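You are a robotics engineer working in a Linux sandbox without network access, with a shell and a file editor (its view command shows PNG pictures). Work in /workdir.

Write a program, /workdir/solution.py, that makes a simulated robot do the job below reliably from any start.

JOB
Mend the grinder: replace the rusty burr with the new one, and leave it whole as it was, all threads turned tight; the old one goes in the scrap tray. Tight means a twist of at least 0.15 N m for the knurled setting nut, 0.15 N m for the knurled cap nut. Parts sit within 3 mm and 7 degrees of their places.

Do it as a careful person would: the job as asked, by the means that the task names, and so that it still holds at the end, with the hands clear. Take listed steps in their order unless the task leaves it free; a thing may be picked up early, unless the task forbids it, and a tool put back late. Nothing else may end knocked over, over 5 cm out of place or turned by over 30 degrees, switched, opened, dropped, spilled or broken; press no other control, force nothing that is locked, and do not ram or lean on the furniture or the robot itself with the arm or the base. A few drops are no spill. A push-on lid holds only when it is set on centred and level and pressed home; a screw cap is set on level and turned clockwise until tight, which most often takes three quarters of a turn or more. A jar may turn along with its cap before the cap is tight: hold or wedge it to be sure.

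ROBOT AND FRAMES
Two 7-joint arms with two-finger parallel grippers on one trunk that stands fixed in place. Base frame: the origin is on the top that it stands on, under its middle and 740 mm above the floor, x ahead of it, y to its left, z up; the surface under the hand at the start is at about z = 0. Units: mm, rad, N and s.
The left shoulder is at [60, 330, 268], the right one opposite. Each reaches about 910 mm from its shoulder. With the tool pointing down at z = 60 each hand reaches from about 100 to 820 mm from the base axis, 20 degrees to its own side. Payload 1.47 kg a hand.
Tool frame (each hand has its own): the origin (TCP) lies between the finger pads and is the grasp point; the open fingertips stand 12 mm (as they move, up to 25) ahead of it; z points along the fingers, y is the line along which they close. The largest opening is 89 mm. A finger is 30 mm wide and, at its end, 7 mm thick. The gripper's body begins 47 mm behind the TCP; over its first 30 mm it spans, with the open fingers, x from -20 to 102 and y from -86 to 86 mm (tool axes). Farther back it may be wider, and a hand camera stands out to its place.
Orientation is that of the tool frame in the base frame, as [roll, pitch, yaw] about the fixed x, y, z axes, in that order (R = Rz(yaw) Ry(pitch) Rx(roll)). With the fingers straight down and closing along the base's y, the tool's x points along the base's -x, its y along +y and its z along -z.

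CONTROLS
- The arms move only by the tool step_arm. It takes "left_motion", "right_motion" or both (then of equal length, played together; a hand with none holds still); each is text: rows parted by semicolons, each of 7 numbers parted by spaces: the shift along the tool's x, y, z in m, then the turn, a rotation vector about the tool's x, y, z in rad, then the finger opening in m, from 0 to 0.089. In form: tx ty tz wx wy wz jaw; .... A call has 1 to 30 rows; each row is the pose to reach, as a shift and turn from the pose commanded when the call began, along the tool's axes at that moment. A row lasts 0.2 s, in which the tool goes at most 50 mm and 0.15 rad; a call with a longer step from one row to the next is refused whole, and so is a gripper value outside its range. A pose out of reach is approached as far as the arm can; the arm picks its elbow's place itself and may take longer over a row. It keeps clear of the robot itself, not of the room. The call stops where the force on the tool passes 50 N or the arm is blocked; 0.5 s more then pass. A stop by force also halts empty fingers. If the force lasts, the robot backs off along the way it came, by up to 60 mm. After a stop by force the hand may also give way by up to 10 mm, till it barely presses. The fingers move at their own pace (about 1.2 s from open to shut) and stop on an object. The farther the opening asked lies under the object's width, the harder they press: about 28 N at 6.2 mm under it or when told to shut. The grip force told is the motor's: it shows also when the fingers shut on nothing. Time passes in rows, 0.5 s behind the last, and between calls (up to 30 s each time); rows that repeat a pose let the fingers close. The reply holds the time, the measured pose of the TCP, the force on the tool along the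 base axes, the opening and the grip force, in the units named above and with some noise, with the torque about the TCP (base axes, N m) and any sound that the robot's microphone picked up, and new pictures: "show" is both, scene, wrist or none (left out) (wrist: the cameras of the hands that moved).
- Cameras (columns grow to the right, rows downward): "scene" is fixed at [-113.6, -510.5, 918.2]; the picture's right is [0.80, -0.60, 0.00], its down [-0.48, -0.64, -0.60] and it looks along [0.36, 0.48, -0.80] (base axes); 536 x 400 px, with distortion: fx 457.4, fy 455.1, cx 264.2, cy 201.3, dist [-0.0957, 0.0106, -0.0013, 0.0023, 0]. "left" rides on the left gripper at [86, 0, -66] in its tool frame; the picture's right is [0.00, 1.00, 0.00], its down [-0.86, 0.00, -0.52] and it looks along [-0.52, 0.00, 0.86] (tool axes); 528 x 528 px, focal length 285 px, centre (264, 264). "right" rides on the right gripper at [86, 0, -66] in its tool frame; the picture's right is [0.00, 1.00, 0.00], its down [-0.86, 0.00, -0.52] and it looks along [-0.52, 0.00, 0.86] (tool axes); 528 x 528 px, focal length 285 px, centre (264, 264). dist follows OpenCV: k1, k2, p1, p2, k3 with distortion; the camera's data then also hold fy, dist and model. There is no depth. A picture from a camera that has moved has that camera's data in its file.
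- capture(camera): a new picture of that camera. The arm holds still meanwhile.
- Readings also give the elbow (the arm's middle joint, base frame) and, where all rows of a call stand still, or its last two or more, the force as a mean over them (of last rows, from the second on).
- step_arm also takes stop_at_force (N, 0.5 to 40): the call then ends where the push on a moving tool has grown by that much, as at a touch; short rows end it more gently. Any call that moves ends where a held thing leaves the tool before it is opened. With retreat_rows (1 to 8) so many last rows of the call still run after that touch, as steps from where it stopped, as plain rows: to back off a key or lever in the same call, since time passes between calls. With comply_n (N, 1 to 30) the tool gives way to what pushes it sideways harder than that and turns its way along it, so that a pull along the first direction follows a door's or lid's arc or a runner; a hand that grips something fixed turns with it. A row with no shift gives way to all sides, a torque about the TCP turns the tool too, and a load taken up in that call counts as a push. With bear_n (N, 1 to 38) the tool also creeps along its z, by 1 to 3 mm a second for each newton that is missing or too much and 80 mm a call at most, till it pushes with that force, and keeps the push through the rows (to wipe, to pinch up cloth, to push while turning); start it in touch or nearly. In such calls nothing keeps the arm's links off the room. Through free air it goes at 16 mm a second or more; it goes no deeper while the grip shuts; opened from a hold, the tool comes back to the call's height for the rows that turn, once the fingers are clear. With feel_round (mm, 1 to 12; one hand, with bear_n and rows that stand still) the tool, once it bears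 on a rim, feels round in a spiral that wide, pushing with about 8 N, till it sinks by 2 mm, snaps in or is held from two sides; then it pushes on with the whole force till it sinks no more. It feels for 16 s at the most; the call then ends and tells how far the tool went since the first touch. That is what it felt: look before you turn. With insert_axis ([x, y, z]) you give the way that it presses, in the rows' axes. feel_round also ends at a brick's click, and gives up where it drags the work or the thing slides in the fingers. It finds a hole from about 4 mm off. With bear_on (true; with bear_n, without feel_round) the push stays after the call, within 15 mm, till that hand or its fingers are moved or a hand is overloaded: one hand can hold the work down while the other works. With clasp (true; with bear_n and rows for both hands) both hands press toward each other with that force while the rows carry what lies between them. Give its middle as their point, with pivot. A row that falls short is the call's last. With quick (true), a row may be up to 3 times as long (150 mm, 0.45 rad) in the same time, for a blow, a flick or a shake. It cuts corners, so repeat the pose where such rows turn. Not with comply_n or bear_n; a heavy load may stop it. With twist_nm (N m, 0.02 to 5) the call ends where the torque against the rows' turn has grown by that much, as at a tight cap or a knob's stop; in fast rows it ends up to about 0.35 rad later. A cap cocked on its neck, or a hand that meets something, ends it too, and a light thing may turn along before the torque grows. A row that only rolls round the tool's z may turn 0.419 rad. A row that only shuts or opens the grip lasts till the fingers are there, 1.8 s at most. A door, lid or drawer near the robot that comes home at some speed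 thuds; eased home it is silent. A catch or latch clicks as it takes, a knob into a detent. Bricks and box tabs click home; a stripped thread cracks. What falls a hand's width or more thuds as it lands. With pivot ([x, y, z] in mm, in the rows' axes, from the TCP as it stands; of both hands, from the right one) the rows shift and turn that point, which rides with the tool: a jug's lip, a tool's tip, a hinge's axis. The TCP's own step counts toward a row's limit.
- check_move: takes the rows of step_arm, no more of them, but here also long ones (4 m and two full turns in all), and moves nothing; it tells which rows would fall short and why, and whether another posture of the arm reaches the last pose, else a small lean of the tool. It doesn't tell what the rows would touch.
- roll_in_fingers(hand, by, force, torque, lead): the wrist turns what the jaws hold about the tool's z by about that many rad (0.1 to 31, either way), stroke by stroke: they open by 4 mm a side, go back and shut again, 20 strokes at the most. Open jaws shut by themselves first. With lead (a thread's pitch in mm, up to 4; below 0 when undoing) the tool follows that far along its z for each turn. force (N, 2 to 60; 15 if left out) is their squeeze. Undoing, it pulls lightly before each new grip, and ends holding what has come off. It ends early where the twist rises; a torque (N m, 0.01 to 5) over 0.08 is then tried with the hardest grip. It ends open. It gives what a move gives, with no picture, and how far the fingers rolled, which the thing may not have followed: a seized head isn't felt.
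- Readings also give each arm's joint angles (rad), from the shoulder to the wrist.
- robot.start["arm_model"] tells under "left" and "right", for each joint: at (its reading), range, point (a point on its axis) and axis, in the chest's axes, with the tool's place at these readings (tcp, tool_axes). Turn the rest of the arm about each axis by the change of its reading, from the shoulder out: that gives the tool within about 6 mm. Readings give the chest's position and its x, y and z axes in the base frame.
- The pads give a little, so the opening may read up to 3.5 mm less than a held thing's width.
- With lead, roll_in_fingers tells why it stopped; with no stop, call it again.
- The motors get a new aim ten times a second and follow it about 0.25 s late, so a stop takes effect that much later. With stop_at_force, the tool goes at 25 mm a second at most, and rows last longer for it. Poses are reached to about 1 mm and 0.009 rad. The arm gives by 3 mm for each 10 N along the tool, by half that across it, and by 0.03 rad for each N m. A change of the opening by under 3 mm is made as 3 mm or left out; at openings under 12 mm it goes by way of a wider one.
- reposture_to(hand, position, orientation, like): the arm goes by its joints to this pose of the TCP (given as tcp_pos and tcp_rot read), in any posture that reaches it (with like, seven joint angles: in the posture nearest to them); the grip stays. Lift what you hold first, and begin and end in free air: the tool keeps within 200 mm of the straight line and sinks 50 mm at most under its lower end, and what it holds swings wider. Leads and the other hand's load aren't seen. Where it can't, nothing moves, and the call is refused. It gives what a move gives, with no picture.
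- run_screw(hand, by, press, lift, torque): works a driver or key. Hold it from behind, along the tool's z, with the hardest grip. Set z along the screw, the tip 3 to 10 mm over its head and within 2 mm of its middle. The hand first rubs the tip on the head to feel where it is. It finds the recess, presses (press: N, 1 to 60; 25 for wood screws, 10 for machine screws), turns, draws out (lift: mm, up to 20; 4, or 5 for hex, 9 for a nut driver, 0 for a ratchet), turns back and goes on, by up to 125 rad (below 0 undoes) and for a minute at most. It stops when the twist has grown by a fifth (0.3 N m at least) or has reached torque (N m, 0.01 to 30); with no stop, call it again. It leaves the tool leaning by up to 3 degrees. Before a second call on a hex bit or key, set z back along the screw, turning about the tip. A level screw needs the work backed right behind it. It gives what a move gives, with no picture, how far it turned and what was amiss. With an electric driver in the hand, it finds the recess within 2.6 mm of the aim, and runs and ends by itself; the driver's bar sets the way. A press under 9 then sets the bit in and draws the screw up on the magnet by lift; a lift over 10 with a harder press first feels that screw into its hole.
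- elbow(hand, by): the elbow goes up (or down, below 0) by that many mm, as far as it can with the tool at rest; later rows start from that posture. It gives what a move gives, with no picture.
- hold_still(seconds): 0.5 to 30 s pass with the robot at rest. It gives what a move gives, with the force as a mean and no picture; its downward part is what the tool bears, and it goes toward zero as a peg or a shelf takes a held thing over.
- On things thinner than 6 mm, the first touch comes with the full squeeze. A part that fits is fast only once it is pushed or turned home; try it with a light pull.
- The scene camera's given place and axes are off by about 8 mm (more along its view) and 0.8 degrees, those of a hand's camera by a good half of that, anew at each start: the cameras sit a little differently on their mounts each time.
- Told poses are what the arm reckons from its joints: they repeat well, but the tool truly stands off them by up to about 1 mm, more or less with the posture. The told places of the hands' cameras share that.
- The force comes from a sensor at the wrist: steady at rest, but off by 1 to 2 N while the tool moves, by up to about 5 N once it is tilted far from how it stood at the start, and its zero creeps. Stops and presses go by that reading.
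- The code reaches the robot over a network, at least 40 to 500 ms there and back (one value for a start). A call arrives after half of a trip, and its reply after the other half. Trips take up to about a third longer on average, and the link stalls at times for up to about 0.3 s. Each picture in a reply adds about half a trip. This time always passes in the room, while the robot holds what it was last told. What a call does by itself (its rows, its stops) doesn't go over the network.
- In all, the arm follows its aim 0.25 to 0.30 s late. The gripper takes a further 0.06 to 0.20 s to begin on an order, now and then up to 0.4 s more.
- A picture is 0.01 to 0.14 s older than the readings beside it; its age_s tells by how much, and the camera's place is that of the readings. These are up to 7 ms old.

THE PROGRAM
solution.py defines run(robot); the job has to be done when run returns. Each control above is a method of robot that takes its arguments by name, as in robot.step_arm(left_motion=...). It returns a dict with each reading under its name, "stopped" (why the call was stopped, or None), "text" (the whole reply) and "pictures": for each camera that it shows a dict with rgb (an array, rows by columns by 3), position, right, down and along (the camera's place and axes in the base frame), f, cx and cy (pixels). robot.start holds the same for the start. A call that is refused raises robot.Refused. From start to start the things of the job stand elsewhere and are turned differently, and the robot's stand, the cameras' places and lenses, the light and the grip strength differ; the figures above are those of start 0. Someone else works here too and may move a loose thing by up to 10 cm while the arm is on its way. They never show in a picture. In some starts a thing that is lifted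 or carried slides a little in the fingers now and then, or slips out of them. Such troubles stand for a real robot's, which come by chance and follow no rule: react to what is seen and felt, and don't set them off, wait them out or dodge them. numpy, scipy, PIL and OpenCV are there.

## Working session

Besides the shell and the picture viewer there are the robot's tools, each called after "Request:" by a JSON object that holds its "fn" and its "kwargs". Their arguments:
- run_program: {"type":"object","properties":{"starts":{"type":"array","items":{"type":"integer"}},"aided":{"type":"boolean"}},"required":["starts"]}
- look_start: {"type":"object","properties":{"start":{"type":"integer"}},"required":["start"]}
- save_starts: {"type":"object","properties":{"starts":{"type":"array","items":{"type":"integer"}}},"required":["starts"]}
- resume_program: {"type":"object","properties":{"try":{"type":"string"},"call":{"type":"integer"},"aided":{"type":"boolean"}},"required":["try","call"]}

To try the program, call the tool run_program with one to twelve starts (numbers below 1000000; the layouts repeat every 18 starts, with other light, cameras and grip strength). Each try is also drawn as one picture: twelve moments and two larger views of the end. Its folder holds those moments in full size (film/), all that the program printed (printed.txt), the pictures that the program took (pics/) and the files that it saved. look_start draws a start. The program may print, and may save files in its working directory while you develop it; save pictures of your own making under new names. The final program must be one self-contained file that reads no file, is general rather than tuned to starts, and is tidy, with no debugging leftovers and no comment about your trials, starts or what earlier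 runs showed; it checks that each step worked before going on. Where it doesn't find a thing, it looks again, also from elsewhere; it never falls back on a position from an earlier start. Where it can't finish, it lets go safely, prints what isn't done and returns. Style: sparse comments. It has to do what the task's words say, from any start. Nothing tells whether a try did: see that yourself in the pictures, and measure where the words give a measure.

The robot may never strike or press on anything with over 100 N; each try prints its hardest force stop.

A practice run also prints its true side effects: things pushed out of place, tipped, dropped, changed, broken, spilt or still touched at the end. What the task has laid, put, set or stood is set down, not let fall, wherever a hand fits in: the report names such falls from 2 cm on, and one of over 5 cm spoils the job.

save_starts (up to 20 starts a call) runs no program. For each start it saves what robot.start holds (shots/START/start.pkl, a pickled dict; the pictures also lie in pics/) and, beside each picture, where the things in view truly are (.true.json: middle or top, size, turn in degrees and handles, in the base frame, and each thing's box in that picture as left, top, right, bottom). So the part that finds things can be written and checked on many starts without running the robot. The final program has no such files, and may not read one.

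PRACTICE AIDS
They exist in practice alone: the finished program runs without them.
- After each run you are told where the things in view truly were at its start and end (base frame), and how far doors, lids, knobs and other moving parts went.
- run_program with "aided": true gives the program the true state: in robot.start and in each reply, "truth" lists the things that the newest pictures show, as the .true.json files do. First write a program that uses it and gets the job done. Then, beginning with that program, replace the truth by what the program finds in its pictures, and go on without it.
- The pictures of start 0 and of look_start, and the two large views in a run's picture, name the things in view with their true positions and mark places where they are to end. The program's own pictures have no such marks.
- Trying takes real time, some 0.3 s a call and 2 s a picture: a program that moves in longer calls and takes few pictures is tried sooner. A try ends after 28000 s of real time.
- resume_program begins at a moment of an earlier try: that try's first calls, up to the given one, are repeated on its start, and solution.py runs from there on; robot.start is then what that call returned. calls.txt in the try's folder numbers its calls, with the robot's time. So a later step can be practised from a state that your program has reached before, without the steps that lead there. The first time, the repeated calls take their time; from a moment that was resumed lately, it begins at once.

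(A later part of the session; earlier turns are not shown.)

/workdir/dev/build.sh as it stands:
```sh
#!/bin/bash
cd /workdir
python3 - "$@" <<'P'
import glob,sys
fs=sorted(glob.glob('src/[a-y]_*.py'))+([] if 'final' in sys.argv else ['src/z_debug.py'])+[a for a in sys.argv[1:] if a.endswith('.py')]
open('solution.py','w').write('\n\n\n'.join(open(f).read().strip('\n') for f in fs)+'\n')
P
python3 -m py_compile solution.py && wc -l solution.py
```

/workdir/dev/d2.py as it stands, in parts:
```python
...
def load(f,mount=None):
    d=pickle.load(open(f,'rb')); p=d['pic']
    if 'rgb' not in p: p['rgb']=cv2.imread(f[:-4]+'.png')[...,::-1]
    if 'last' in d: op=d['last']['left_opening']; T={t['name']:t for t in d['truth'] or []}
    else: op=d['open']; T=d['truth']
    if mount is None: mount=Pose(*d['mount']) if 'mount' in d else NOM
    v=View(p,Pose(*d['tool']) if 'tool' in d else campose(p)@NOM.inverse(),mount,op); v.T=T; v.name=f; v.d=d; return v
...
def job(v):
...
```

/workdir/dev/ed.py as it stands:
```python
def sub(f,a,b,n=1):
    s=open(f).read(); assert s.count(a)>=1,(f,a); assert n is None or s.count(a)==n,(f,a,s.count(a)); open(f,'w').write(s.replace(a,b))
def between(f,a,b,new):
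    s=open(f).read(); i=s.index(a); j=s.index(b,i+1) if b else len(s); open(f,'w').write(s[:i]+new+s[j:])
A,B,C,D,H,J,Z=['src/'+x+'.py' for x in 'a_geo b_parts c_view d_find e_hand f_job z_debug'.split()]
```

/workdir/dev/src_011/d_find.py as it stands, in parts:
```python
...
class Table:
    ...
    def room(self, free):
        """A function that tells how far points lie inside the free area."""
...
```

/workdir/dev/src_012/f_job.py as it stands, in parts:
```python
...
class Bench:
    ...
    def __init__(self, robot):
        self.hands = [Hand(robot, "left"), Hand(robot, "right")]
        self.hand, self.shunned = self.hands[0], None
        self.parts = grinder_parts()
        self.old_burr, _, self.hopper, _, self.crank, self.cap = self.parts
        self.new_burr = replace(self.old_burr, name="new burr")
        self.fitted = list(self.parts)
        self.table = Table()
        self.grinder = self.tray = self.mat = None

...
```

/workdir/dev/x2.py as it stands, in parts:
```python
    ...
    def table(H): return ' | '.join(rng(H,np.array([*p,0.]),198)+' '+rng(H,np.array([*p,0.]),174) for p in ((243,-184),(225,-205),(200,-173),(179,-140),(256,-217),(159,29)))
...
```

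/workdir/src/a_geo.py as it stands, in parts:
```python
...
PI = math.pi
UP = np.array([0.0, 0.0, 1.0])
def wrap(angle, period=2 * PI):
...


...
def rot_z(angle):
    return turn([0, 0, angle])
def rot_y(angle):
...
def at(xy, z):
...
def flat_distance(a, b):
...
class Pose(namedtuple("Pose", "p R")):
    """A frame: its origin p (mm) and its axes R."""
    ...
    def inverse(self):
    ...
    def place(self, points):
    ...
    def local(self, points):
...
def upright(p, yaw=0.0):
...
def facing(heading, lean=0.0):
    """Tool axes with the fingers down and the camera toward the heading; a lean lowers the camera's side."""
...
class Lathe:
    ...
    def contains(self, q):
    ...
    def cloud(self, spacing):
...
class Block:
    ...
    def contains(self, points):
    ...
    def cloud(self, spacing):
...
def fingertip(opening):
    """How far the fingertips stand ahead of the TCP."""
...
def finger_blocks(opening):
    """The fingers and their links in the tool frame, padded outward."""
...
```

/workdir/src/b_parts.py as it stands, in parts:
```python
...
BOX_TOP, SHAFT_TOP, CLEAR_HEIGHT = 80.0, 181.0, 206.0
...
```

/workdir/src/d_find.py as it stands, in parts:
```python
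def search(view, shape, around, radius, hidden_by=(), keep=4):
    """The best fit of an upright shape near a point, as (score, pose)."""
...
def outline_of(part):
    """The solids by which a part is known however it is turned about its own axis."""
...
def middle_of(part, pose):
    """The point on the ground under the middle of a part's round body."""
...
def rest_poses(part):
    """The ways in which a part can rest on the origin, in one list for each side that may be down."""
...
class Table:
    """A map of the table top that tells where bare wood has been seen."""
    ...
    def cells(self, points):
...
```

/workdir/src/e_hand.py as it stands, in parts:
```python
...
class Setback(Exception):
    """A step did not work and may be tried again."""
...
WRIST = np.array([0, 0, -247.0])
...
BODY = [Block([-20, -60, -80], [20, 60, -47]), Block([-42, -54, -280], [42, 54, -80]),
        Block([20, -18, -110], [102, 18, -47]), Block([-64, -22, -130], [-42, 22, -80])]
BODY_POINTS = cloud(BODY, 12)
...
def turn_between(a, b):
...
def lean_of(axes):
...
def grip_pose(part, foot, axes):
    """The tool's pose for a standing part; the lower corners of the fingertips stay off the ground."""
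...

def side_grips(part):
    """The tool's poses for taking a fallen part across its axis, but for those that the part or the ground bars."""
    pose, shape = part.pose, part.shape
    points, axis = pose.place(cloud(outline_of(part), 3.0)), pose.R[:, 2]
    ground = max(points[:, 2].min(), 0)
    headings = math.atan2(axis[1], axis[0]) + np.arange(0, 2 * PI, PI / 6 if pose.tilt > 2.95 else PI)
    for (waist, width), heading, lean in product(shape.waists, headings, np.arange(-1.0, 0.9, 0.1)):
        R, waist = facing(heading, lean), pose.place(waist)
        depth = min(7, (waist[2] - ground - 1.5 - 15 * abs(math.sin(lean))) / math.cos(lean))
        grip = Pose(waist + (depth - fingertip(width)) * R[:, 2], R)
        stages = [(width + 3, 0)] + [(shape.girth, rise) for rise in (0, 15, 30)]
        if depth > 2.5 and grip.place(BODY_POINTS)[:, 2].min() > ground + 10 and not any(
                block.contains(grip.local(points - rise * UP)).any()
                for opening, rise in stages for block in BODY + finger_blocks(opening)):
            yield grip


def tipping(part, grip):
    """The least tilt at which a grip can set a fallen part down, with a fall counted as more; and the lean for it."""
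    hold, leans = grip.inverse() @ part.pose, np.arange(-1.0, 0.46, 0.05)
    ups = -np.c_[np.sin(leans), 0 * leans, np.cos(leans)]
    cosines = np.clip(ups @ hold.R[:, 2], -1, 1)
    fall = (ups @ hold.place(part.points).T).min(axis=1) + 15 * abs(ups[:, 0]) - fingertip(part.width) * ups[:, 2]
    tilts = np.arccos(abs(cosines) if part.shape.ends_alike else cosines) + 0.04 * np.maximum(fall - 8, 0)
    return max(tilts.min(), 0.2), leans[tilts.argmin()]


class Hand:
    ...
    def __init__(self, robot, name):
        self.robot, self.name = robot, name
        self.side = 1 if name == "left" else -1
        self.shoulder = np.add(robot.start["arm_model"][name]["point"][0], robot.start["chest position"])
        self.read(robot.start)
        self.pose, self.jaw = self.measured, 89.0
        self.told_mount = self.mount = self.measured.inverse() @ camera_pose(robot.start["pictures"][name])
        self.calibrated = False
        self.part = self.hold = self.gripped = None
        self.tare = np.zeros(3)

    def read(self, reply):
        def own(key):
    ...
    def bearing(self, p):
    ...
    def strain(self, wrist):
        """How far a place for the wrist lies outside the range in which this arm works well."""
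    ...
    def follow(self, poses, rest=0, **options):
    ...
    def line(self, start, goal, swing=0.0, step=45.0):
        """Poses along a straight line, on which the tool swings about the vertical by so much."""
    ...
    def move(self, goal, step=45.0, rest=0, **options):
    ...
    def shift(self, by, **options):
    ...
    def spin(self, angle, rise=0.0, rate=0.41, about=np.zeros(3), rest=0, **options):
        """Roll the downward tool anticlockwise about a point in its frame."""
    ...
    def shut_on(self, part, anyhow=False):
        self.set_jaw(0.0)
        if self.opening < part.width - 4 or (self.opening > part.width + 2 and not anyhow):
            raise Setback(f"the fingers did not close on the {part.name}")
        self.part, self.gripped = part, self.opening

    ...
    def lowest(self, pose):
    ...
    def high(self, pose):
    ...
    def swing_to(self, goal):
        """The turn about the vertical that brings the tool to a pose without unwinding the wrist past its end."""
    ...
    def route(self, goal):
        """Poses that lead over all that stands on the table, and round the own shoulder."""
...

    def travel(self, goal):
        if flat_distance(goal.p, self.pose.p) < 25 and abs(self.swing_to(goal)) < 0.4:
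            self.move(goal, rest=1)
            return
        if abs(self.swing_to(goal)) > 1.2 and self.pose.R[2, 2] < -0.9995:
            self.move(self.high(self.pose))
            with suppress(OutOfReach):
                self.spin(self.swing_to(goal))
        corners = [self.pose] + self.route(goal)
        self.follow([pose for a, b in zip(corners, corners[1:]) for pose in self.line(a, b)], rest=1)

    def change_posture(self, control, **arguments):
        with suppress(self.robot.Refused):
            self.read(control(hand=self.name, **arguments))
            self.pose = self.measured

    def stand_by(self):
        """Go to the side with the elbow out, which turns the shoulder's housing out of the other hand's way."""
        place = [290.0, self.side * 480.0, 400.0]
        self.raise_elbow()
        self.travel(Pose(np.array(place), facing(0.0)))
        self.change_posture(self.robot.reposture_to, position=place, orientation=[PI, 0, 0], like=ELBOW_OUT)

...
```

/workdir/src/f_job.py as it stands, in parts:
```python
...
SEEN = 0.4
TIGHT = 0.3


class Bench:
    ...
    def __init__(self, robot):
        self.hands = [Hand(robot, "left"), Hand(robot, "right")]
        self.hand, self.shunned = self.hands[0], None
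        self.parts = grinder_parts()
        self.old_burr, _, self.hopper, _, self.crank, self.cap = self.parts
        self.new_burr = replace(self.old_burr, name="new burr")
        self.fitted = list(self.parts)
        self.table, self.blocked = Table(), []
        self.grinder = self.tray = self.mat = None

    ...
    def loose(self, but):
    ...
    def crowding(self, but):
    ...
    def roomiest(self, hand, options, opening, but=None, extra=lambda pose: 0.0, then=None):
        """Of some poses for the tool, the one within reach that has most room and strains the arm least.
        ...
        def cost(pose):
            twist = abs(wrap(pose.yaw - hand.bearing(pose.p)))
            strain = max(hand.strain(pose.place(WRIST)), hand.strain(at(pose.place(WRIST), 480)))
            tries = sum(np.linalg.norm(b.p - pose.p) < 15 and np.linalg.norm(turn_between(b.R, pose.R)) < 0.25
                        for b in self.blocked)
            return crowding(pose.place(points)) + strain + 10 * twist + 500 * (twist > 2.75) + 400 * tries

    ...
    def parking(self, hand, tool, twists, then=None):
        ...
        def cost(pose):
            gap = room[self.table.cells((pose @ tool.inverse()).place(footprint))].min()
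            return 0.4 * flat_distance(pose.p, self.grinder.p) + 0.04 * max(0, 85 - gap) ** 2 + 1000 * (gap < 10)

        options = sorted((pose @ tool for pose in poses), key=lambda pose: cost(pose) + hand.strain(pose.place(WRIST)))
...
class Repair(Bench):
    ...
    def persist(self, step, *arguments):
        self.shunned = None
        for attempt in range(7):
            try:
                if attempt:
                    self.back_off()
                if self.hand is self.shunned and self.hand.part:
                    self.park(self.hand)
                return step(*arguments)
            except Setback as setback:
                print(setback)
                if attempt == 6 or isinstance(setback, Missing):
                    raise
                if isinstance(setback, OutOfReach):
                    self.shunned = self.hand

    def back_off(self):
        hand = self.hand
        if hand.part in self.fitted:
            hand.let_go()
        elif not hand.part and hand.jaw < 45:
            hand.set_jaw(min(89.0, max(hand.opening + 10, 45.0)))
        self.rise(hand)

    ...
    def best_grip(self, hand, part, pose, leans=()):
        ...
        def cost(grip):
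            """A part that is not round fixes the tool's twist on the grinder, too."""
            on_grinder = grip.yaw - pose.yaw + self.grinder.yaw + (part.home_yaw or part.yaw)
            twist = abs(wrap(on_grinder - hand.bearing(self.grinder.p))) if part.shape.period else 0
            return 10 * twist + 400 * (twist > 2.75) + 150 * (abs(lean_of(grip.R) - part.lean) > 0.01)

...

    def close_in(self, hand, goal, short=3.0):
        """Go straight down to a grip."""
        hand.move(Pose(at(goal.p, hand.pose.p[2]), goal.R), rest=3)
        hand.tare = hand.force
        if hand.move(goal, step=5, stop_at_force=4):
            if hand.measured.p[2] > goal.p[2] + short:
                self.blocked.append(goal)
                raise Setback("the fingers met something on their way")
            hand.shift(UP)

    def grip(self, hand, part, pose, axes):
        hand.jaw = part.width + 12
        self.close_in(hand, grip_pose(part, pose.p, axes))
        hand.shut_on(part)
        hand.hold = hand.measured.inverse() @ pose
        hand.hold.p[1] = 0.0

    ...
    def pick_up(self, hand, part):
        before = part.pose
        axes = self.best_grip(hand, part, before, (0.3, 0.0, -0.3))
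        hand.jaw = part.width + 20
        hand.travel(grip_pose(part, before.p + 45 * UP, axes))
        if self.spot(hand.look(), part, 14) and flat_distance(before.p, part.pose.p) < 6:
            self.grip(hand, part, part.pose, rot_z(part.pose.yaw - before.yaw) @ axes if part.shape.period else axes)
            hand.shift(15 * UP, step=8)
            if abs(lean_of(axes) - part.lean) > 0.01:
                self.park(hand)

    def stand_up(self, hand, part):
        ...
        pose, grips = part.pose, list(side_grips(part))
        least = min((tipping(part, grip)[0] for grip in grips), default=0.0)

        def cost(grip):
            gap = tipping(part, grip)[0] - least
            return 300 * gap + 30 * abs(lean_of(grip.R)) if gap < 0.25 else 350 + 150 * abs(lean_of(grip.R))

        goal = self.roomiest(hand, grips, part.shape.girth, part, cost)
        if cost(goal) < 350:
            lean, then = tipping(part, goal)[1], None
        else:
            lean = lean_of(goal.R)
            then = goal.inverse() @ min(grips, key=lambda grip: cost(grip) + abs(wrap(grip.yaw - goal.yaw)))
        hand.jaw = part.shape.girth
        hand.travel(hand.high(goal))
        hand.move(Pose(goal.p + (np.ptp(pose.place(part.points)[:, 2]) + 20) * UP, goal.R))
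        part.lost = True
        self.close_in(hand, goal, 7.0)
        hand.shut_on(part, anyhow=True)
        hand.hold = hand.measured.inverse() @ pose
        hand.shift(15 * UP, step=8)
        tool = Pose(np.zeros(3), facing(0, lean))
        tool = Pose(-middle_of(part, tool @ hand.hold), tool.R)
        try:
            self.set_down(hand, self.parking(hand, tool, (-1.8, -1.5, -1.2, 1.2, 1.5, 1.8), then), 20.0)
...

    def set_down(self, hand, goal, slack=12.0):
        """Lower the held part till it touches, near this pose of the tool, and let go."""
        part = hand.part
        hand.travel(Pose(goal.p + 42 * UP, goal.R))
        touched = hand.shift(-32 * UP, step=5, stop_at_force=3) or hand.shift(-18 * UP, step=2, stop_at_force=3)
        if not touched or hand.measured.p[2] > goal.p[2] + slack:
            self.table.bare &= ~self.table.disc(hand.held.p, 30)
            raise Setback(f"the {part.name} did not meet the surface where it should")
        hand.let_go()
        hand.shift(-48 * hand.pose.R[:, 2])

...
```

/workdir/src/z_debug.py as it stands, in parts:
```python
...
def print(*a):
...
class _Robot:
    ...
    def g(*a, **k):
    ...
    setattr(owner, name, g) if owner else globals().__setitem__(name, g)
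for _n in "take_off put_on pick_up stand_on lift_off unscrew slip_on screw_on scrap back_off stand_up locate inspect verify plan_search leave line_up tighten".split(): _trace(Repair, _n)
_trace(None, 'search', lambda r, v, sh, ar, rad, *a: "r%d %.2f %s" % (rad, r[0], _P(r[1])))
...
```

```bash
cd /workdir && cp -r src dev/src_020 && cat > /tmp/e.py <<'EOF'
exec(open('dev/ed.py').read())
between(H,'def side_grips(part):','def tipping','''def side_grips(part):
    """The tool's poses for taking a fallen part by its sides or its ends, but for those that it or the ground bars."""
    pose, shape = part.pose, part.shape
    points, axis = pose.place(cloud(outline_of(part), 3.0)), pose.R[:, 2]
    ground = max(points[:, 2].min(), 0)
    ways = list(product(shape.waists, np.arange(0, 2 * PI, PI / 6 if pose.tilt > 2.95 else PI)))
    if abs(axis[2]) < 0.4:
        ways += product([(part.middle, 2 * part.middle[2] + 2 * part.radius * abs(axis[2]))], (-PI / 2, PI / 2))
    for ((waist, width), twist), lean in product(ways, np.arange(-1.0, 0.9, 0.1)):
        R, waist = facing(math.atan2(axis[1], axis[0]) + twist, lean), pose.place(waist)
        depth = min(7, (waist[2] - ground - 1.5 - 15 * abs(math.sin(lean))) / math.cos(lean))
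        grip = Pose(waist + (depth - fingertip(width)) * R[:, 2], R)
        stages = [(width + 3, 0)] + [(shape.girth, rise) for rise in (0, 15, 30)]
        if depth > 2.5 and grip.place(BODY_POINTS)[:, 2].min() > ground + 10 and not any(
                block.contains(grip.local(points - rise * UP)).any()
                for opening, rise in stages for block in BODY + finger_blocks(opening)):
            yield grip


''')
sub(H,'''        self.tare = np.zeros(3)

    def read''','''        self.tare, self.blocked = np.zeros(3), []

    def read''')
sub(H,'''        if self.opening < part.width - 4 or (self.opening > part.width + 2 and not anyhow):''',
'''        if not (self.opening > 6 if anyhow else part.width - 4 < self.opening < part.width + 2):''')
between(H,'    def travel(self, goal):','    def change_posture','''    def travel(self, goal):
        if flat_distance(goal.p, self.pose.p) > 25 or abs(self.swing_to(goal)) > 0.4:
            if abs(self.swing_to(goal)) > 1.2 and self.pose.R[2, 2] < -0.9995:
                self.move(self.high(self.pose))
                with suppress(OutOfReach):
                    self.spin(self.swing_to(goal))
            corners = [self.pose] + self.route(goal)[:-1]
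            self.follow([pose for a, b in zip(corners, corners[1:]) for pose in self.line(a, b)], rest=1)
        elif self.lowest(goal) > CLEAR_HEIGHT - 1:
            self.move(goal, rest=1)
        if self.lowest(goal) < CLEAR_HEIGHT - 1:
            self.lower(goal, 8)

    def lower(self, goal, force, slack=0.0):
        """Go down to a pose by feel; tells if the hand has touched something within the slack."""
        touched = self.move(goal, step=5, rest=1, stop_at_force=force)
        if touched and self.measured.p[2] > goal.p[2] + slack:
            self.blocked.append(goal)
            raise Setback(f"the {self.name} hand met something on its way down")
        return touched

''')
sub(J,'''self.table, self.blocked = Table(), []''','''self.table = Table()''')
sub(J,'''            tries = sum(np.linalg.norm(b.p - pose.p) < 15 and np.linalg.norm(turn_between(b.R, pose.R)) < 0.25
                        for b in self.blocked)''','''            tries = sum(flat_distance(b.p, pose.p) < 15 and np.linalg.norm(turn_between(b.R, pose.R)) < 0.25
                        for b in hand.blocked)''')
between(J,'    def close_in(self','    def grip(self','''    def close_in(self, hand, goal, slack=3.0):
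        """Go straight down to a grip."""
        hand.move(Pose(at(goal.p, hand.pose.p[2]), goal.R), rest=3)
        hand.tare = hand.force
        if hand.lower(goal, 4, slack):
            hand.shift(UP)

''')
sub(J,'''        hand.travel(hand.high(goal))
        hand.move(Pose(goal.p + (np.ptp(pose.place(part.points)[:, 2]) + 20) * UP, goal.R))
''','''        hand.travel(Pose(goal.p + (np.ptp(pose.place(part.points)[:, 2]) + 20) * UP, goal.R))
''')
sub(J,'''            gap = room[self.table.cells((pose @ tool.inverse()).place(footprint))].min()
            return 0.4 * flat_distance(pose.p, self.grinder.p) + 0.04 * max(0, 85 - gap) ** 2 + 1000 * (gap < 10)
''','''            place = pose @ tool.inverse()
            gap = room[self.table.cells(place.place(footprint))].min()
            cramp = max(0, 230 - min(flat_distance(place.p, other.shoulder) for other in self.hands))
            return 0.4 * flat_distance(pose.p, self.grinder.p) + 0.04 * max(0, 85 - gap) ** 2 + 1000 * (gap < 10) + 3 * cramp
''')
sub(J,'''for attempt in range(7):''','''for attempt in range(ATTEMPTS):''')
sub(J,'''attempt == 6 or''','''attempt == ATTEMPTS - 1 or''')
sub(J,'''TIGHT = 0.3
''','''TIGHT = 0.3
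ATTEMPTS = 12
''')
sub(J,'''(0.3, 0.0, -0.3))''','''(0.6, 0.3, 0.0, -0.3, -0.6))''')
sub(J,'''            return 10 * twist + 400 * (twist > 2.75) + 150 * (abs(lean_of(grip.R) - part.lean) > 0.01)''',
'''            off = abs(lean_of(grip.R) - part.lean)
            return 10 * twist + 400 * (twist > 2.75) + 120 * (off > 0.01) + 100 * off''')
EOF
python3 /tmp/e.py && dev/build.sh && cat dev/t12.py | head -40; cat dev/d2.py | head -50
```

```text
1685 solution.py
exec(open('dev/d2.py').read())
for part in grinder_parts():
    for poses in list(rest_poses(part))[1:]:
        part.pose=upright([300,0,0])@poses[0]; t=time.time(); gs=list(side_grips(part)); axis=part.pose.R[:,2]; top=math.atan2(axis[1],axis[0])
        gs=[g for g in gs if part.pose.tilt<2.95 or abs(wrap(g.yaw-top))<0.01]
        print(part.name,'t%.0f'%math.degrees(part.pose.tilt),'%.1fs'%(time.time()-t),' '.join('%s%.1f:%.2f@%.1f'%('F' if abs(wrap(g.yaw-top))<1 else 'R',lean_of(g.R),*tipping(part,g)) for g in gs if tipping(part,g)[0]<min(tipping(part,h)[0] for h in gs)+0.25).replace('0.','.'))
import pickle,glob,os,sys,time
for f in sorted(glob.glob('src/[a-y]_*.py')): exec(compile(open(f).read(),f,'exec'))
np.set_printoptions(suppress=True,precision=2,linewidth=200)
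NOM=Pose(np.array([86.5,0,-66.2]),np.c_[[0,1,0],[-0.8558,0,-0.5173],[-0.5173,0,0.8558]])
def campose(p):
    R=np.c_[p['right'],p['down'],p['along']]; u,_,v=np.linalg.svd(R); return Pose(np.array(p['position'],float),u@v)
def load(f,mount=None):
    d=pickle.load(open(f,'rb')); p=d['pic']
    if 'rgb' not in p: p['rgb']=cv2.imread(f[:-4]+'.png')[...,::-1]
    if 'last' in d: op=d['last']['left_opening']; T={t['name']:t for t in d['truth'] or []}
    else: op=d['open']; T=d['truth']
    if mount is None: mount=Pose(*d['mount']) if 'mount' in d else NOM
    v=View(p,Pose(*d['tool']) if 'tool' in d else campose(p)@NOM.inverse(),mount,op); v.T=T; v.name=f; v.d=d; return v
def overlay(v,items,sc=3,half=None,gain=None):
    g=gain or 170/np.percentile(v.rgb,80)
    im=cv2.resize(np.clip(255*(v.rgb[...,::-1]*g/255)**0.7,0,255).astype(np.uint8),None,fx=sc,fy=sc,interpolation=cv2.INTER_CUBIC)
    P=[]
    for it in items:
        _,px,_=v.edges(it[0],it[1],1.5,it[2] if len(it)>2 else ()); P.append(px)
        for q in px: cv2.circle(im,tuple(int(x) for x in (q+0.5)*sc),1,(0,255,0),-1)
    if half:
        P=np.vstack(P); c=((P.min(0)+P.max(0))/2*sc).astype(int); im=cv2.getRectSubPix(im,(2*half,2*half),(float(c[0]),float(c[1])))
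    return im
def sheet(ims,cols,out):
    while len(ims)%cols: ims=ims+[ims[0]*0]
    cv2.imwrite(out,np.vstack([np.hstack(ims[i:i+cols]) for i in range(0,len(ims),cols)]))
class FakeRobot:
    start=pickle.load(open('shots/0/start.pkl','rb'))
def job(v):
    J=Repair(FakeRobot()); d=v.d; P={p.name:p for p in J.parts+[J.new_burr]}; J.P=P
    J.grinder=Pose(*d['grinder']); J.fitted=[P[n] for n,_ in d['fitted']]
    for n,y in d['fitted']: P[n].yaw=y
    for n,q in d['loose']: P[n].pose=Pose(*q)
    J.table.bare=np.unpackbits(d['bare'])[:180*320].reshape(180,320)>0; J.tray=Pose(*d['tray']); J.mat=Pose(*d['mat']); return J
```

```bash
cd /workdir && grep -n "inspect spacer sleeve True" runs/020_start7/log.txt | head -2; grep -B6 "inspect spacer sleeve True" runs/020_start7/log.txt | grep look | head -2
cat > dev/t13.py <<'EOF'
exec(open('dev/d2.py').read())
f=sys.argv[1]
v=load(f); J=job(v); hand=J.hands[0]; hand.can_reach=lambda g: True
rng=np.random.default_rng(0)
for name in sys.argv[2:]:
    part=J.P[name]; out=[]
    if name=='crank': J.fitted=[J.P[n] for n in ['new burr','spacer sleeve','hopper','setting nut']]
    for k in range(14):
        rest=list(rest_poses(part))[1][0]; yaw=rng.uniform(0,2*PI); side=rng.integers(4)*PI/2; gap=rng.uniform(0,25)
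        P=upright([0,0,0],yaw)@rest; pts=P.place(part.points)
        P=upright([59.7+gap-pts[:,0].min(),rng.uniform(-50,50),0])@P
        part.pose=J.grinder@upright([0,0,0],side)@P; part.lost=False
        grips=list(side_grips(part)); cr=J.crowding(part); pts=hand.points(part.shape.girth)
        c=[cr(g.place(pts)) for g in grips]; g=grips[int(np.argmin(c))]
        out.append('%d/%.0f:%.0f(l%.1f %s)'%(len(grips),gap,min(c),lean_of(g.R),'E' if abs(g.R[:,1]@part.pose.R[:,2])>0.5 else 'S'))
    print(name,' '.join(out))
EOF

```

```text
489: 339  659.5 inspect spacer sleeve True [237.8   3.7   8.5] y-156.4 t89.5 mid [230.5   0.4  -1. ] TRUE[[230.0, 1.0] y113.0 t90 z[-4.0, 21.0]]
 339  659.5 look 050_l [231.   -2.2  85.5]
```

```bash
cd /workdir && time python3 dev/t13.py runs/020_start7/050_l.pkl "spacer sleeve" "new burr" "setting nut" "cap nut" crank 2>&1 | cut -c1-330; python3 - <<'EOF'
exec(open('dev/d2.py').read())
v=load('runs/020_start7/050_l.pkl'); J=job(v); print(J.grinder.p, math.degrees(J.grinder.yaw))
part=J.P['spacer sleeve']; part.pose=Pose(np.array([237.8,3.7,8.5]),rot_z(math.radians(-156.4))@rot_y(PI/2)); part.lost=False
hand=J.hands[0]; cr=J.crowding(part); pts=hand.points(38)
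print(sorted([(round(cr(g.place(pts))),round(lean_of(g.R),1),round(abs(g.R[:,1]@part.pose.R[:,2]))) for g in side_grips(part)])[:8])
EOF
```

```text
spacer sleeve 28/1:1189(l0.3 E) 28/23:79(l0.3 E) 28/23:1117(l-0.0 E) 28/21:1076(l-0.0 S) 28/22:64(l0.3 E) 28/11:588(l-0.3 E) 28/16:888(l0.3 S) 28/25:1020(l-0.2 S) 28/17:91(l0.3 E) 28/18:1469(l-0.3 E) 28/22:56(l0.3 E) 28/14:927(l0.3 E) 28/10:1351(l0.2 S) 28/16:78(l0.3 E)
new burr 82/6:113(l-0.7 E) 82/8:22(l0.4 S) 82/6:8(l-0.6 S) 82/5:24(l-1.0 S) 82/17:25(l-0.5 S) 82/9:18(l-0.4 S) 82/11:51(l-0.3 S) 82/11:1(l0.5 S) 82/12:945(l0.3 S) 82/13:0(l-0.0 S) 82/18:8(l-0.8 S) 82/18:1118(l-0.2 E) 82/22:34(l0.1 S) 82/4:102(l-0.0 S)
setting nut 68/12:567(l-0.9 S) 68/23:25(l-0.7 E) 68/23:971(l0.1 S) 68/15:33(l-0.9 E) 68/19:308(l0.4 E) 68/2:1110(l-1.0 E) 68/11:1120(l-0.0 S) 68/6:700(l-0.8 S) 68/3:1184(l-1.0 E) 68/14:709(l-0.6 S) 68/10:556(l-0.7 S) 68/24:120(l-0.8 S) 68/21:129(l-0.3 S) 68/23:1120(l0.2 S)
cap nut 56/21:37(l-0.7 E) 56/2:1028(l-0.7 E) 56/24:19(l-0.7 E) 56/1:1605(l-0.6 E) 56/24:32(l-0.7 S) 56/7:516(l-0.7 E) 56/9:564(l-0.7 E) 56/5:1195(l0.2 E) 56/24:28(l-0.5 E) 56/22:1208(l-0.0 E) 56/18:200(l-0.2 E) 56/23:1380(l-0.7 E) 56/13:1255(l0.3 S) 56/25:98(l-0.4 S)
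crank 57/24:0(l-0.7 S) 57/5:169(l-0.0 S) 57/15:0(l-0.0 S) 57/12:0(l-0.0 S) 57/2:0(l0.3 S) 57/10:0(l0.1 S) 57/19:0(l-0.2 E) 57/2:0(l0.3 S) 57/12:17(l-0.5 S) 57/8:15(l0.6 E) 57/20:28(l-0.2 E) 57/5:0(l-0.0 E) 57/5:0(l-0.0 E) 57/12:88(l-0.7 S)
[261.13  94.82  -0.02] 24.214241402402717
[(538, 0.3, 1), (540, -0.3, 1), (591, 0.2, 1), (595, -0.2, 1), (850, 0.1, 1), (861, -0.1, 1), (878, -0.3, 0), (878, 0.3, 0)]
real	0m9.492s
user	0m9.324s
sys	0m0.168s
```

```bash
cd /workdir && python3 - <<'EOF'
import re,glob
tot=0
for d in sorted(glob.glob('runs/0*_start*')):
    try: L=open(d+'/log.txt').read().split('\n')
    except: continue
    last=''; 
    for i,l in enumerate(L):
        m=re.search(r'== (pick_up|lift_off|stand_up) (.*)',l)
        if m: last=m[1]
        if 'has left the' in l and '!!' in l:
            mv=[x for x in L[:i] if ' mv ' in x][-1]
            pos=re.search(r'-> (\[.*?\])',mv)[1]
            nx=[x for x in L[i:i+40] if 'TRUE[' in x and ('guesses' in x or 'spot' in x)]
            print(d[5:],l.split('!! the ')[1][:12],last,pos,re.search(r'TRUE(\[.*)',nx[0])[1][:50] if nx else '')
EOF
```

```text
011_start5 new burr has pick_up [257.5, -182.3, 233.0] [[253.0, -239.0] y44.0 t116 z[-12.0, 45.0]]
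015_start3 crank has le pick_up [329.5, -200.1, 42.6] [[364.0, -204.0] y-6.0 t0 z[0.0, 35.0]]
015_start5 crank has le pick_up [329.5, 20.1, 223.7] [[265.0, -21.0] y-20.0 t73 z[-6.0, 33.0]]
018_start2 crank has le pick_up [287.0, -305.5, 177.8] [[358.0, -332.0] y40.0 t90 z[-1.0, 24.0]]
018_start2 hopper has l stand_up [414.3, 31.4, 270.0] [[371.0, 41.0] y-75.0 t180 z[-7.0, 60.0]]
018_start2 hopper has l stand_up [388.6, 98.5, 96.0] [[397.0, 106.0] y69.0 t180 z[0.0, 67.0]]
018_start2 hopper has l stand_up [438.6, 182.2, 279.6] [[265.0, -169.0] y-136.0 t90 z[-4.0, 21.0]]
018_start2 spacer sleev stand_up [269.0, -172.8, 215.4] [[275.0, -206.0] y128.0 t180 z[0.0, 16.0]]
018_start2 new burr has stand_up [290.8, -52.1, 235.9] [[275.0, -82.0] y-33.0 t103 z[-13.0, 40.0]]
018_start7 crank has le pick_up [311.7, 239.2, 37.4] [[342.0, 260.0] y36.0 t0 z[0.0, 35.0]]
019_start15 hopper has l pick_up [350.3, 20.1, 227.6] [[348.0, -5.0] y-40.0 t0 z[0.0, 67.0]]
020_start2 spacer sleev pick_up [132.0, -19.3, 233.3] [[132.0, -19.0] y-74.0 t0 z[0.0, 16.0]]
020_start22 new burr has pick_up [262.7, 206.6, 156.7] [[255.0, 187.0] y-17.0 t0 z[0.0, 34.0]]
020_start22 crank has le pick_up [238.1, 239.5, 187.4] [[233.0, 242.0] y-27.0 t0 z[0.0, 35.0]]
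020_start7 setting nut  lift_off [330.4, -39.6, 54.8] [[330.0, -39.0] y-38.0 t0 z[0.0, 11.0]]
020_start7 hopper has l lift_off [261.3, 94.9, 228.1] [[129.0, 40.0] y-48.0 t0 z[0.0, 67.0]]
020_start9 spacer sleev pick_up [152.7, 220.1, 205.4] [[96.0, 144.0] y37.0 t90 z[-4.0, 21.0]]
```

```bash
cd /workdir && cat > /tmp/e.py <<'EOF'
exec(open('dev/ed.py').read())
sub(J,'''        elif not hand.part and hand.jaw < 45:''','''        elif not hand.part and hand.opening > 3 and hand.jaw < 45:''')
sub(J,'''        hand.jaw = part.width + 20
        hand.travel(grip_pose(part, before.p + 45 * UP, axes))
''','''        if self.hemmed_in(hand, part, grip_pose(part, before.p, axes), part.width + 12):
            return self.sweep(hand, part)
        hand.jaw = part.width + 20
        hand.travel(grip_pose(part, before.p + 45 * UP, axes))
''')
sub(J,'''        if cost(goal) < 350:
''','''        if self.hemmed_in(hand, part, goal, part.shape.girth):
            return self.sweep(hand, part)
        if cost(goal) < 350:
''')
sub(J,'''    def set_down(self, hand''','''    def hemmed_in(self, hand, part, grip, opening):
        tried = any(flat_distance(pose.p, grip.p) < 30 for pose in hand.blocked)
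        on_table = middle_of(part, part.pose)[2] < 20 and flat_distance(part.pose.p, self.tray.p) > 60
        return on_table and self.crowding(part)(grip.place(hand.points(opening))) > (60 if tried else 600)

    def sweep(self, hand, part):
        """Push a part along the table toward more room, with the fingers shut."""
        points, middle, crowding = part.pose.place(part.points), middle_of(part, part.pose), self.crowding(part)
        options, stroke = [], upright([0, 75, 0])
        for heading, lean in product(np.arange(0, 2 * PI, PI / 18), (-0.9, -0.6, -0.3, 0.0, 0.3, 0.6)):
            R = facing(heading, lean)
            tip = middle + (((points - middle) @ R[:, 1]).min() - 13) * R[:, 1] + (3 + 15 * abs(math.sin(lean))) * UP
            options.append(Pose(tip - fingertip(0) * R[:, 2], R))

        def cost(pose):
            way, halfway = pose.R[:, 1], pose.place(hand.points(0.0) + stroke.p / 2)
            return (crowding(halfway) + sum(crowding(points + far * way) for far in (20, 45, 70)) / 3
                    - 3 * flat_distance(middle + 70 * way, self.grinder.p) + 50 * abs(lean_of(pose.R)))

        start = self.roomiest(hand, options, 0.0, part, cost, stroke)
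        hand.jaw, part.lost = 0.0, True
        hand.travel(Pose(start.p + 45 * UP, start.R))
        hand.lower(start, 4, 5.0)
        hand.move(hand.pose @ stroke, step=4, stop_at_force=4)
        hand.shift(3 * UP - 8 * start.R[:, 1])
        part.pose = upright(at(hand.pose.place([0, 30, 25]), 0))

    def set_down(self, hand''')
sub(Z,'back_off stand_up','back_off sweep stand_up')
EOF
python3 /tmp/e.py && dev/build.sh && cat > dev/t13.py <<'EOF'
exec(open('dev/d2.py').read())
f=sys.argv[1]
v=load(f); J=job(v); hand=J.hands[0]; hand.can_reach=lambda g: True
rng=np.random.default_rng(0)
class Stop(Exception): pass
def trav(g): raise Stop(g)
hand.travel=trav
for name in sys.argv[2:]:
    part=J.P[name]; out=[]
    for k in range(10):
        rest=list(rest_poses(part))[1][0]; yaw=rng.uniform(0,2*PI); side=rng.integers(4)*PI/2; gap=rng.uniform(0,15)
        P=upright([0,0,0],yaw)@rest; pts=P.place(part.points)
        P=upright([59.7+gap-pts[:,0].min(),rng.uniform(-50,50),0])@P
        part.pose=J.grinder@upright([0,0,0],side)@P; part.lost=False
        try: J.sweep(hand,part)
        except Stop as e: g=e.args[0]; g=Pose(g.p-45*UP,g.R)
        cr=J.crowding(part); pts=hand.points(0.)
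        out.append('%.0f:%s(l%.1f d%.0f)'%(gap,'/'.join('%.0f'%cr(g.place(pts+[0,y,0])) for y in (0,37,75)),lean_of(g.R),math.degrees(wrap(math.atan2(g.R[1,1],g.R[0,1])-J.grinder.yaw-side))))
    part.pose=None
    print(name,' '.join(out))
EOF
time python3 dev/t13.py runs/020_start7/050_l.pkl "spacer sleeve" "new burr" "cap nut" 2>&1 | cut -c1-330
```

```text
1716 solution.py
spacer sleeve 1:1205/688/43(l0.3 d-84) 14:91/23/32(l-0.9 d66) 14:1397/725/68(l-0.3 d96) 13:1191/708/36(l0.3 d-74) 13:99/24/65(l-0.9 d66) 6:581/170/99(l-0.3 d66) 10:764/120/57(l-0.3 d76) 15:1078/72/86(l-0.9 d146) 10:69/57/39(l0.6 d-84) 11:1352/1318/607(l-0.3 d96)
new burr 13:150/44/11(l-0.6 d66) 9:118/33/0(l-0.9 d66) 6:1428/755/64(l-0.3 d96) 9:106/25/2(l-0.9 d46) 4:131/37/13(l-0.6 d66) 5:73/36/0(l0.6 d-74) 3:66/52/0(l0.6 d-84) 3:71/56/11(l0.6 d-84) 10:77/35/0(l0.6 d-74) 5:67/25/0(l-0.9 d56)
cap nut 7:497/147/67(l0.3 d-74) 6:537/100/61(l0.6 d-84) 7:1322/865/82(l-0.3 d86) 8:93/102/144(l0.6 d-94) 11:120/56/34(l-0.6 d76) 11:1291/764/54(l-0.3 d76) 13:158/79/72(l-0.3 d76) 2:141/156/134(l0.3 d-74) 7:119/32/0(l-0.9 d66) 14:63/23/0(l0.6 d-74)
real	0m8.629s
user	0m8.746s
sys	0m0.084s
```

```bash
cd /workdir && cat > /tmp/t.py <<'EOF'
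exec(open('dev/d2.py').read())
v=load('runs/020_start7/050_l.pkl'); J=job(v); hand=J.hands[0]
print([(p.name,p.pose.p.round()) for p in J.loose(None)])
rng=np.random.default_rng(0)
part=J.P['spacer sleeve']
class Stop(Exception): pass
def room(hand,options,opening,but,extra,then):
    cr=J.crowding(but); pts=hand.points(opening)
    r=sorted([(cr(o.place(pts)),o) for o in options],key=lambda x:x[0])[:3]
    print(part.pose.p.round(),' | '.join('%.0f l%.1f tw%.1f st%.0f x%.0f'%(c,lean_of(o.R),wrap(o.yaw-hand.bearing(o.p)),hand.strain(o.place(WRIST)),extra(o)) for c,o in r)); raise Stop
J.roomiest=room
for k in range(10):
    rest=list(rest_poses(part))[1][0]; yaw=rng.uniform(0,2*PI); side=rng.integers(4)*PI/2; gap=rng.uniform(0,15)
    P=upright([0,0,0],yaw)@rest; pts=P.place(part.points)
    P=upright([59.7+gap-pts[:,0].min(),rng.uniform(-50,50),0])@P
    part.pose=J.grinder@upright([0,0,0],side)@P; part.lost=False
    try: J.sweep(hand,part)
    except Stop: pass
EOF
python3 /tmp/t.py
```

```text
[('rusty burr', array([265., 377.,   4.])), ('hopper', array([130.,  40.,   0.])), ('setting nut', array([330., -40.,   0.])), ('crank', array([350., 240.,   0.])), ('cap nut', array([149., -39.,   0.]))]
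[173. 101.   9.] 131 l-0.3 tw1.7 st118 x1629 | 144 l-0.3 tw1.8 st88 x2180 | 152 l-0.3 tw1.5 st146 x904
[211. 162.   9.] 19 l-0.6 tw0.2 st439 x741 | 20 l-0.6 tw0.0 st445 x302 | 21 l-0.6 tw0.4 st411 x1530
[200.  24.   9.] 504 l-0.0 tw-1.6 st0 x1639 | 510 l-0.0 tw-1.5 st0 x1990 | 533 l0.3 tw-1.3 st0 x2454
[176. 108.   9.] 110 l-0.3 tw1.3 st166 x2045 | 166 l-0.3 tw1.1 st195 x2266 | 301 l-0.3 tw1.5 st135 x1572
[307.  23.   9.] 23 l0.6 tw-0.8 st0 x1429 | 25 l0.6 tw-1.0 st0 x1855 | 27 l0.6 tw-0.7 st0 x669
[357.  78.   9.] 112 l-0.9 tw-0.9 st0 x2928 | 190 l-0.3 tw-1.1 st0 x2931 | 218 l-0.6 tw-0.9 st0 x2994
[328. 131.   9.] 82 l-0.3 tw-1.5 st0 x1484 | 82 l-0.3 tw-1.7 st0 x1002 | 92 l-0.3 tw-1.8 st0 x678
[194.  18.   9.] 76 l-0.9 tw-2.7 st0 x2381 | 90 l0.3 tw-1.6 st0 x1423 | 93 l-0.9 tw-2.8 st0 x2027
[293.  16.   9.] 22 l-0.6 tw-2.7 st0 x1565 | 23 l-0.6 tw-2.8 st0 x935 | 31 l0.6 tw-0.8 st0 x1251
[189.  66.   9.] 933 l0.3 tw-1.3 st0 x1773 | 1018 l0.6 tw-1.0 st0 x2803 | 1019 l0.3 tw-1.1 st0 x2049
```

```bash
cd /workdir && cat > /tmp/e.py <<'EOF'
exec(open('dev/ed.py').read())
sub(J,'''                if isinstance(setback, OutOfReach):
''','''                if isinstance(setback, OutOfReach) or attempt % 4 == 3:
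''')
EOF
python3 /tmp/e.py && dev/build.sh
```

```text
1716 solution.py
```

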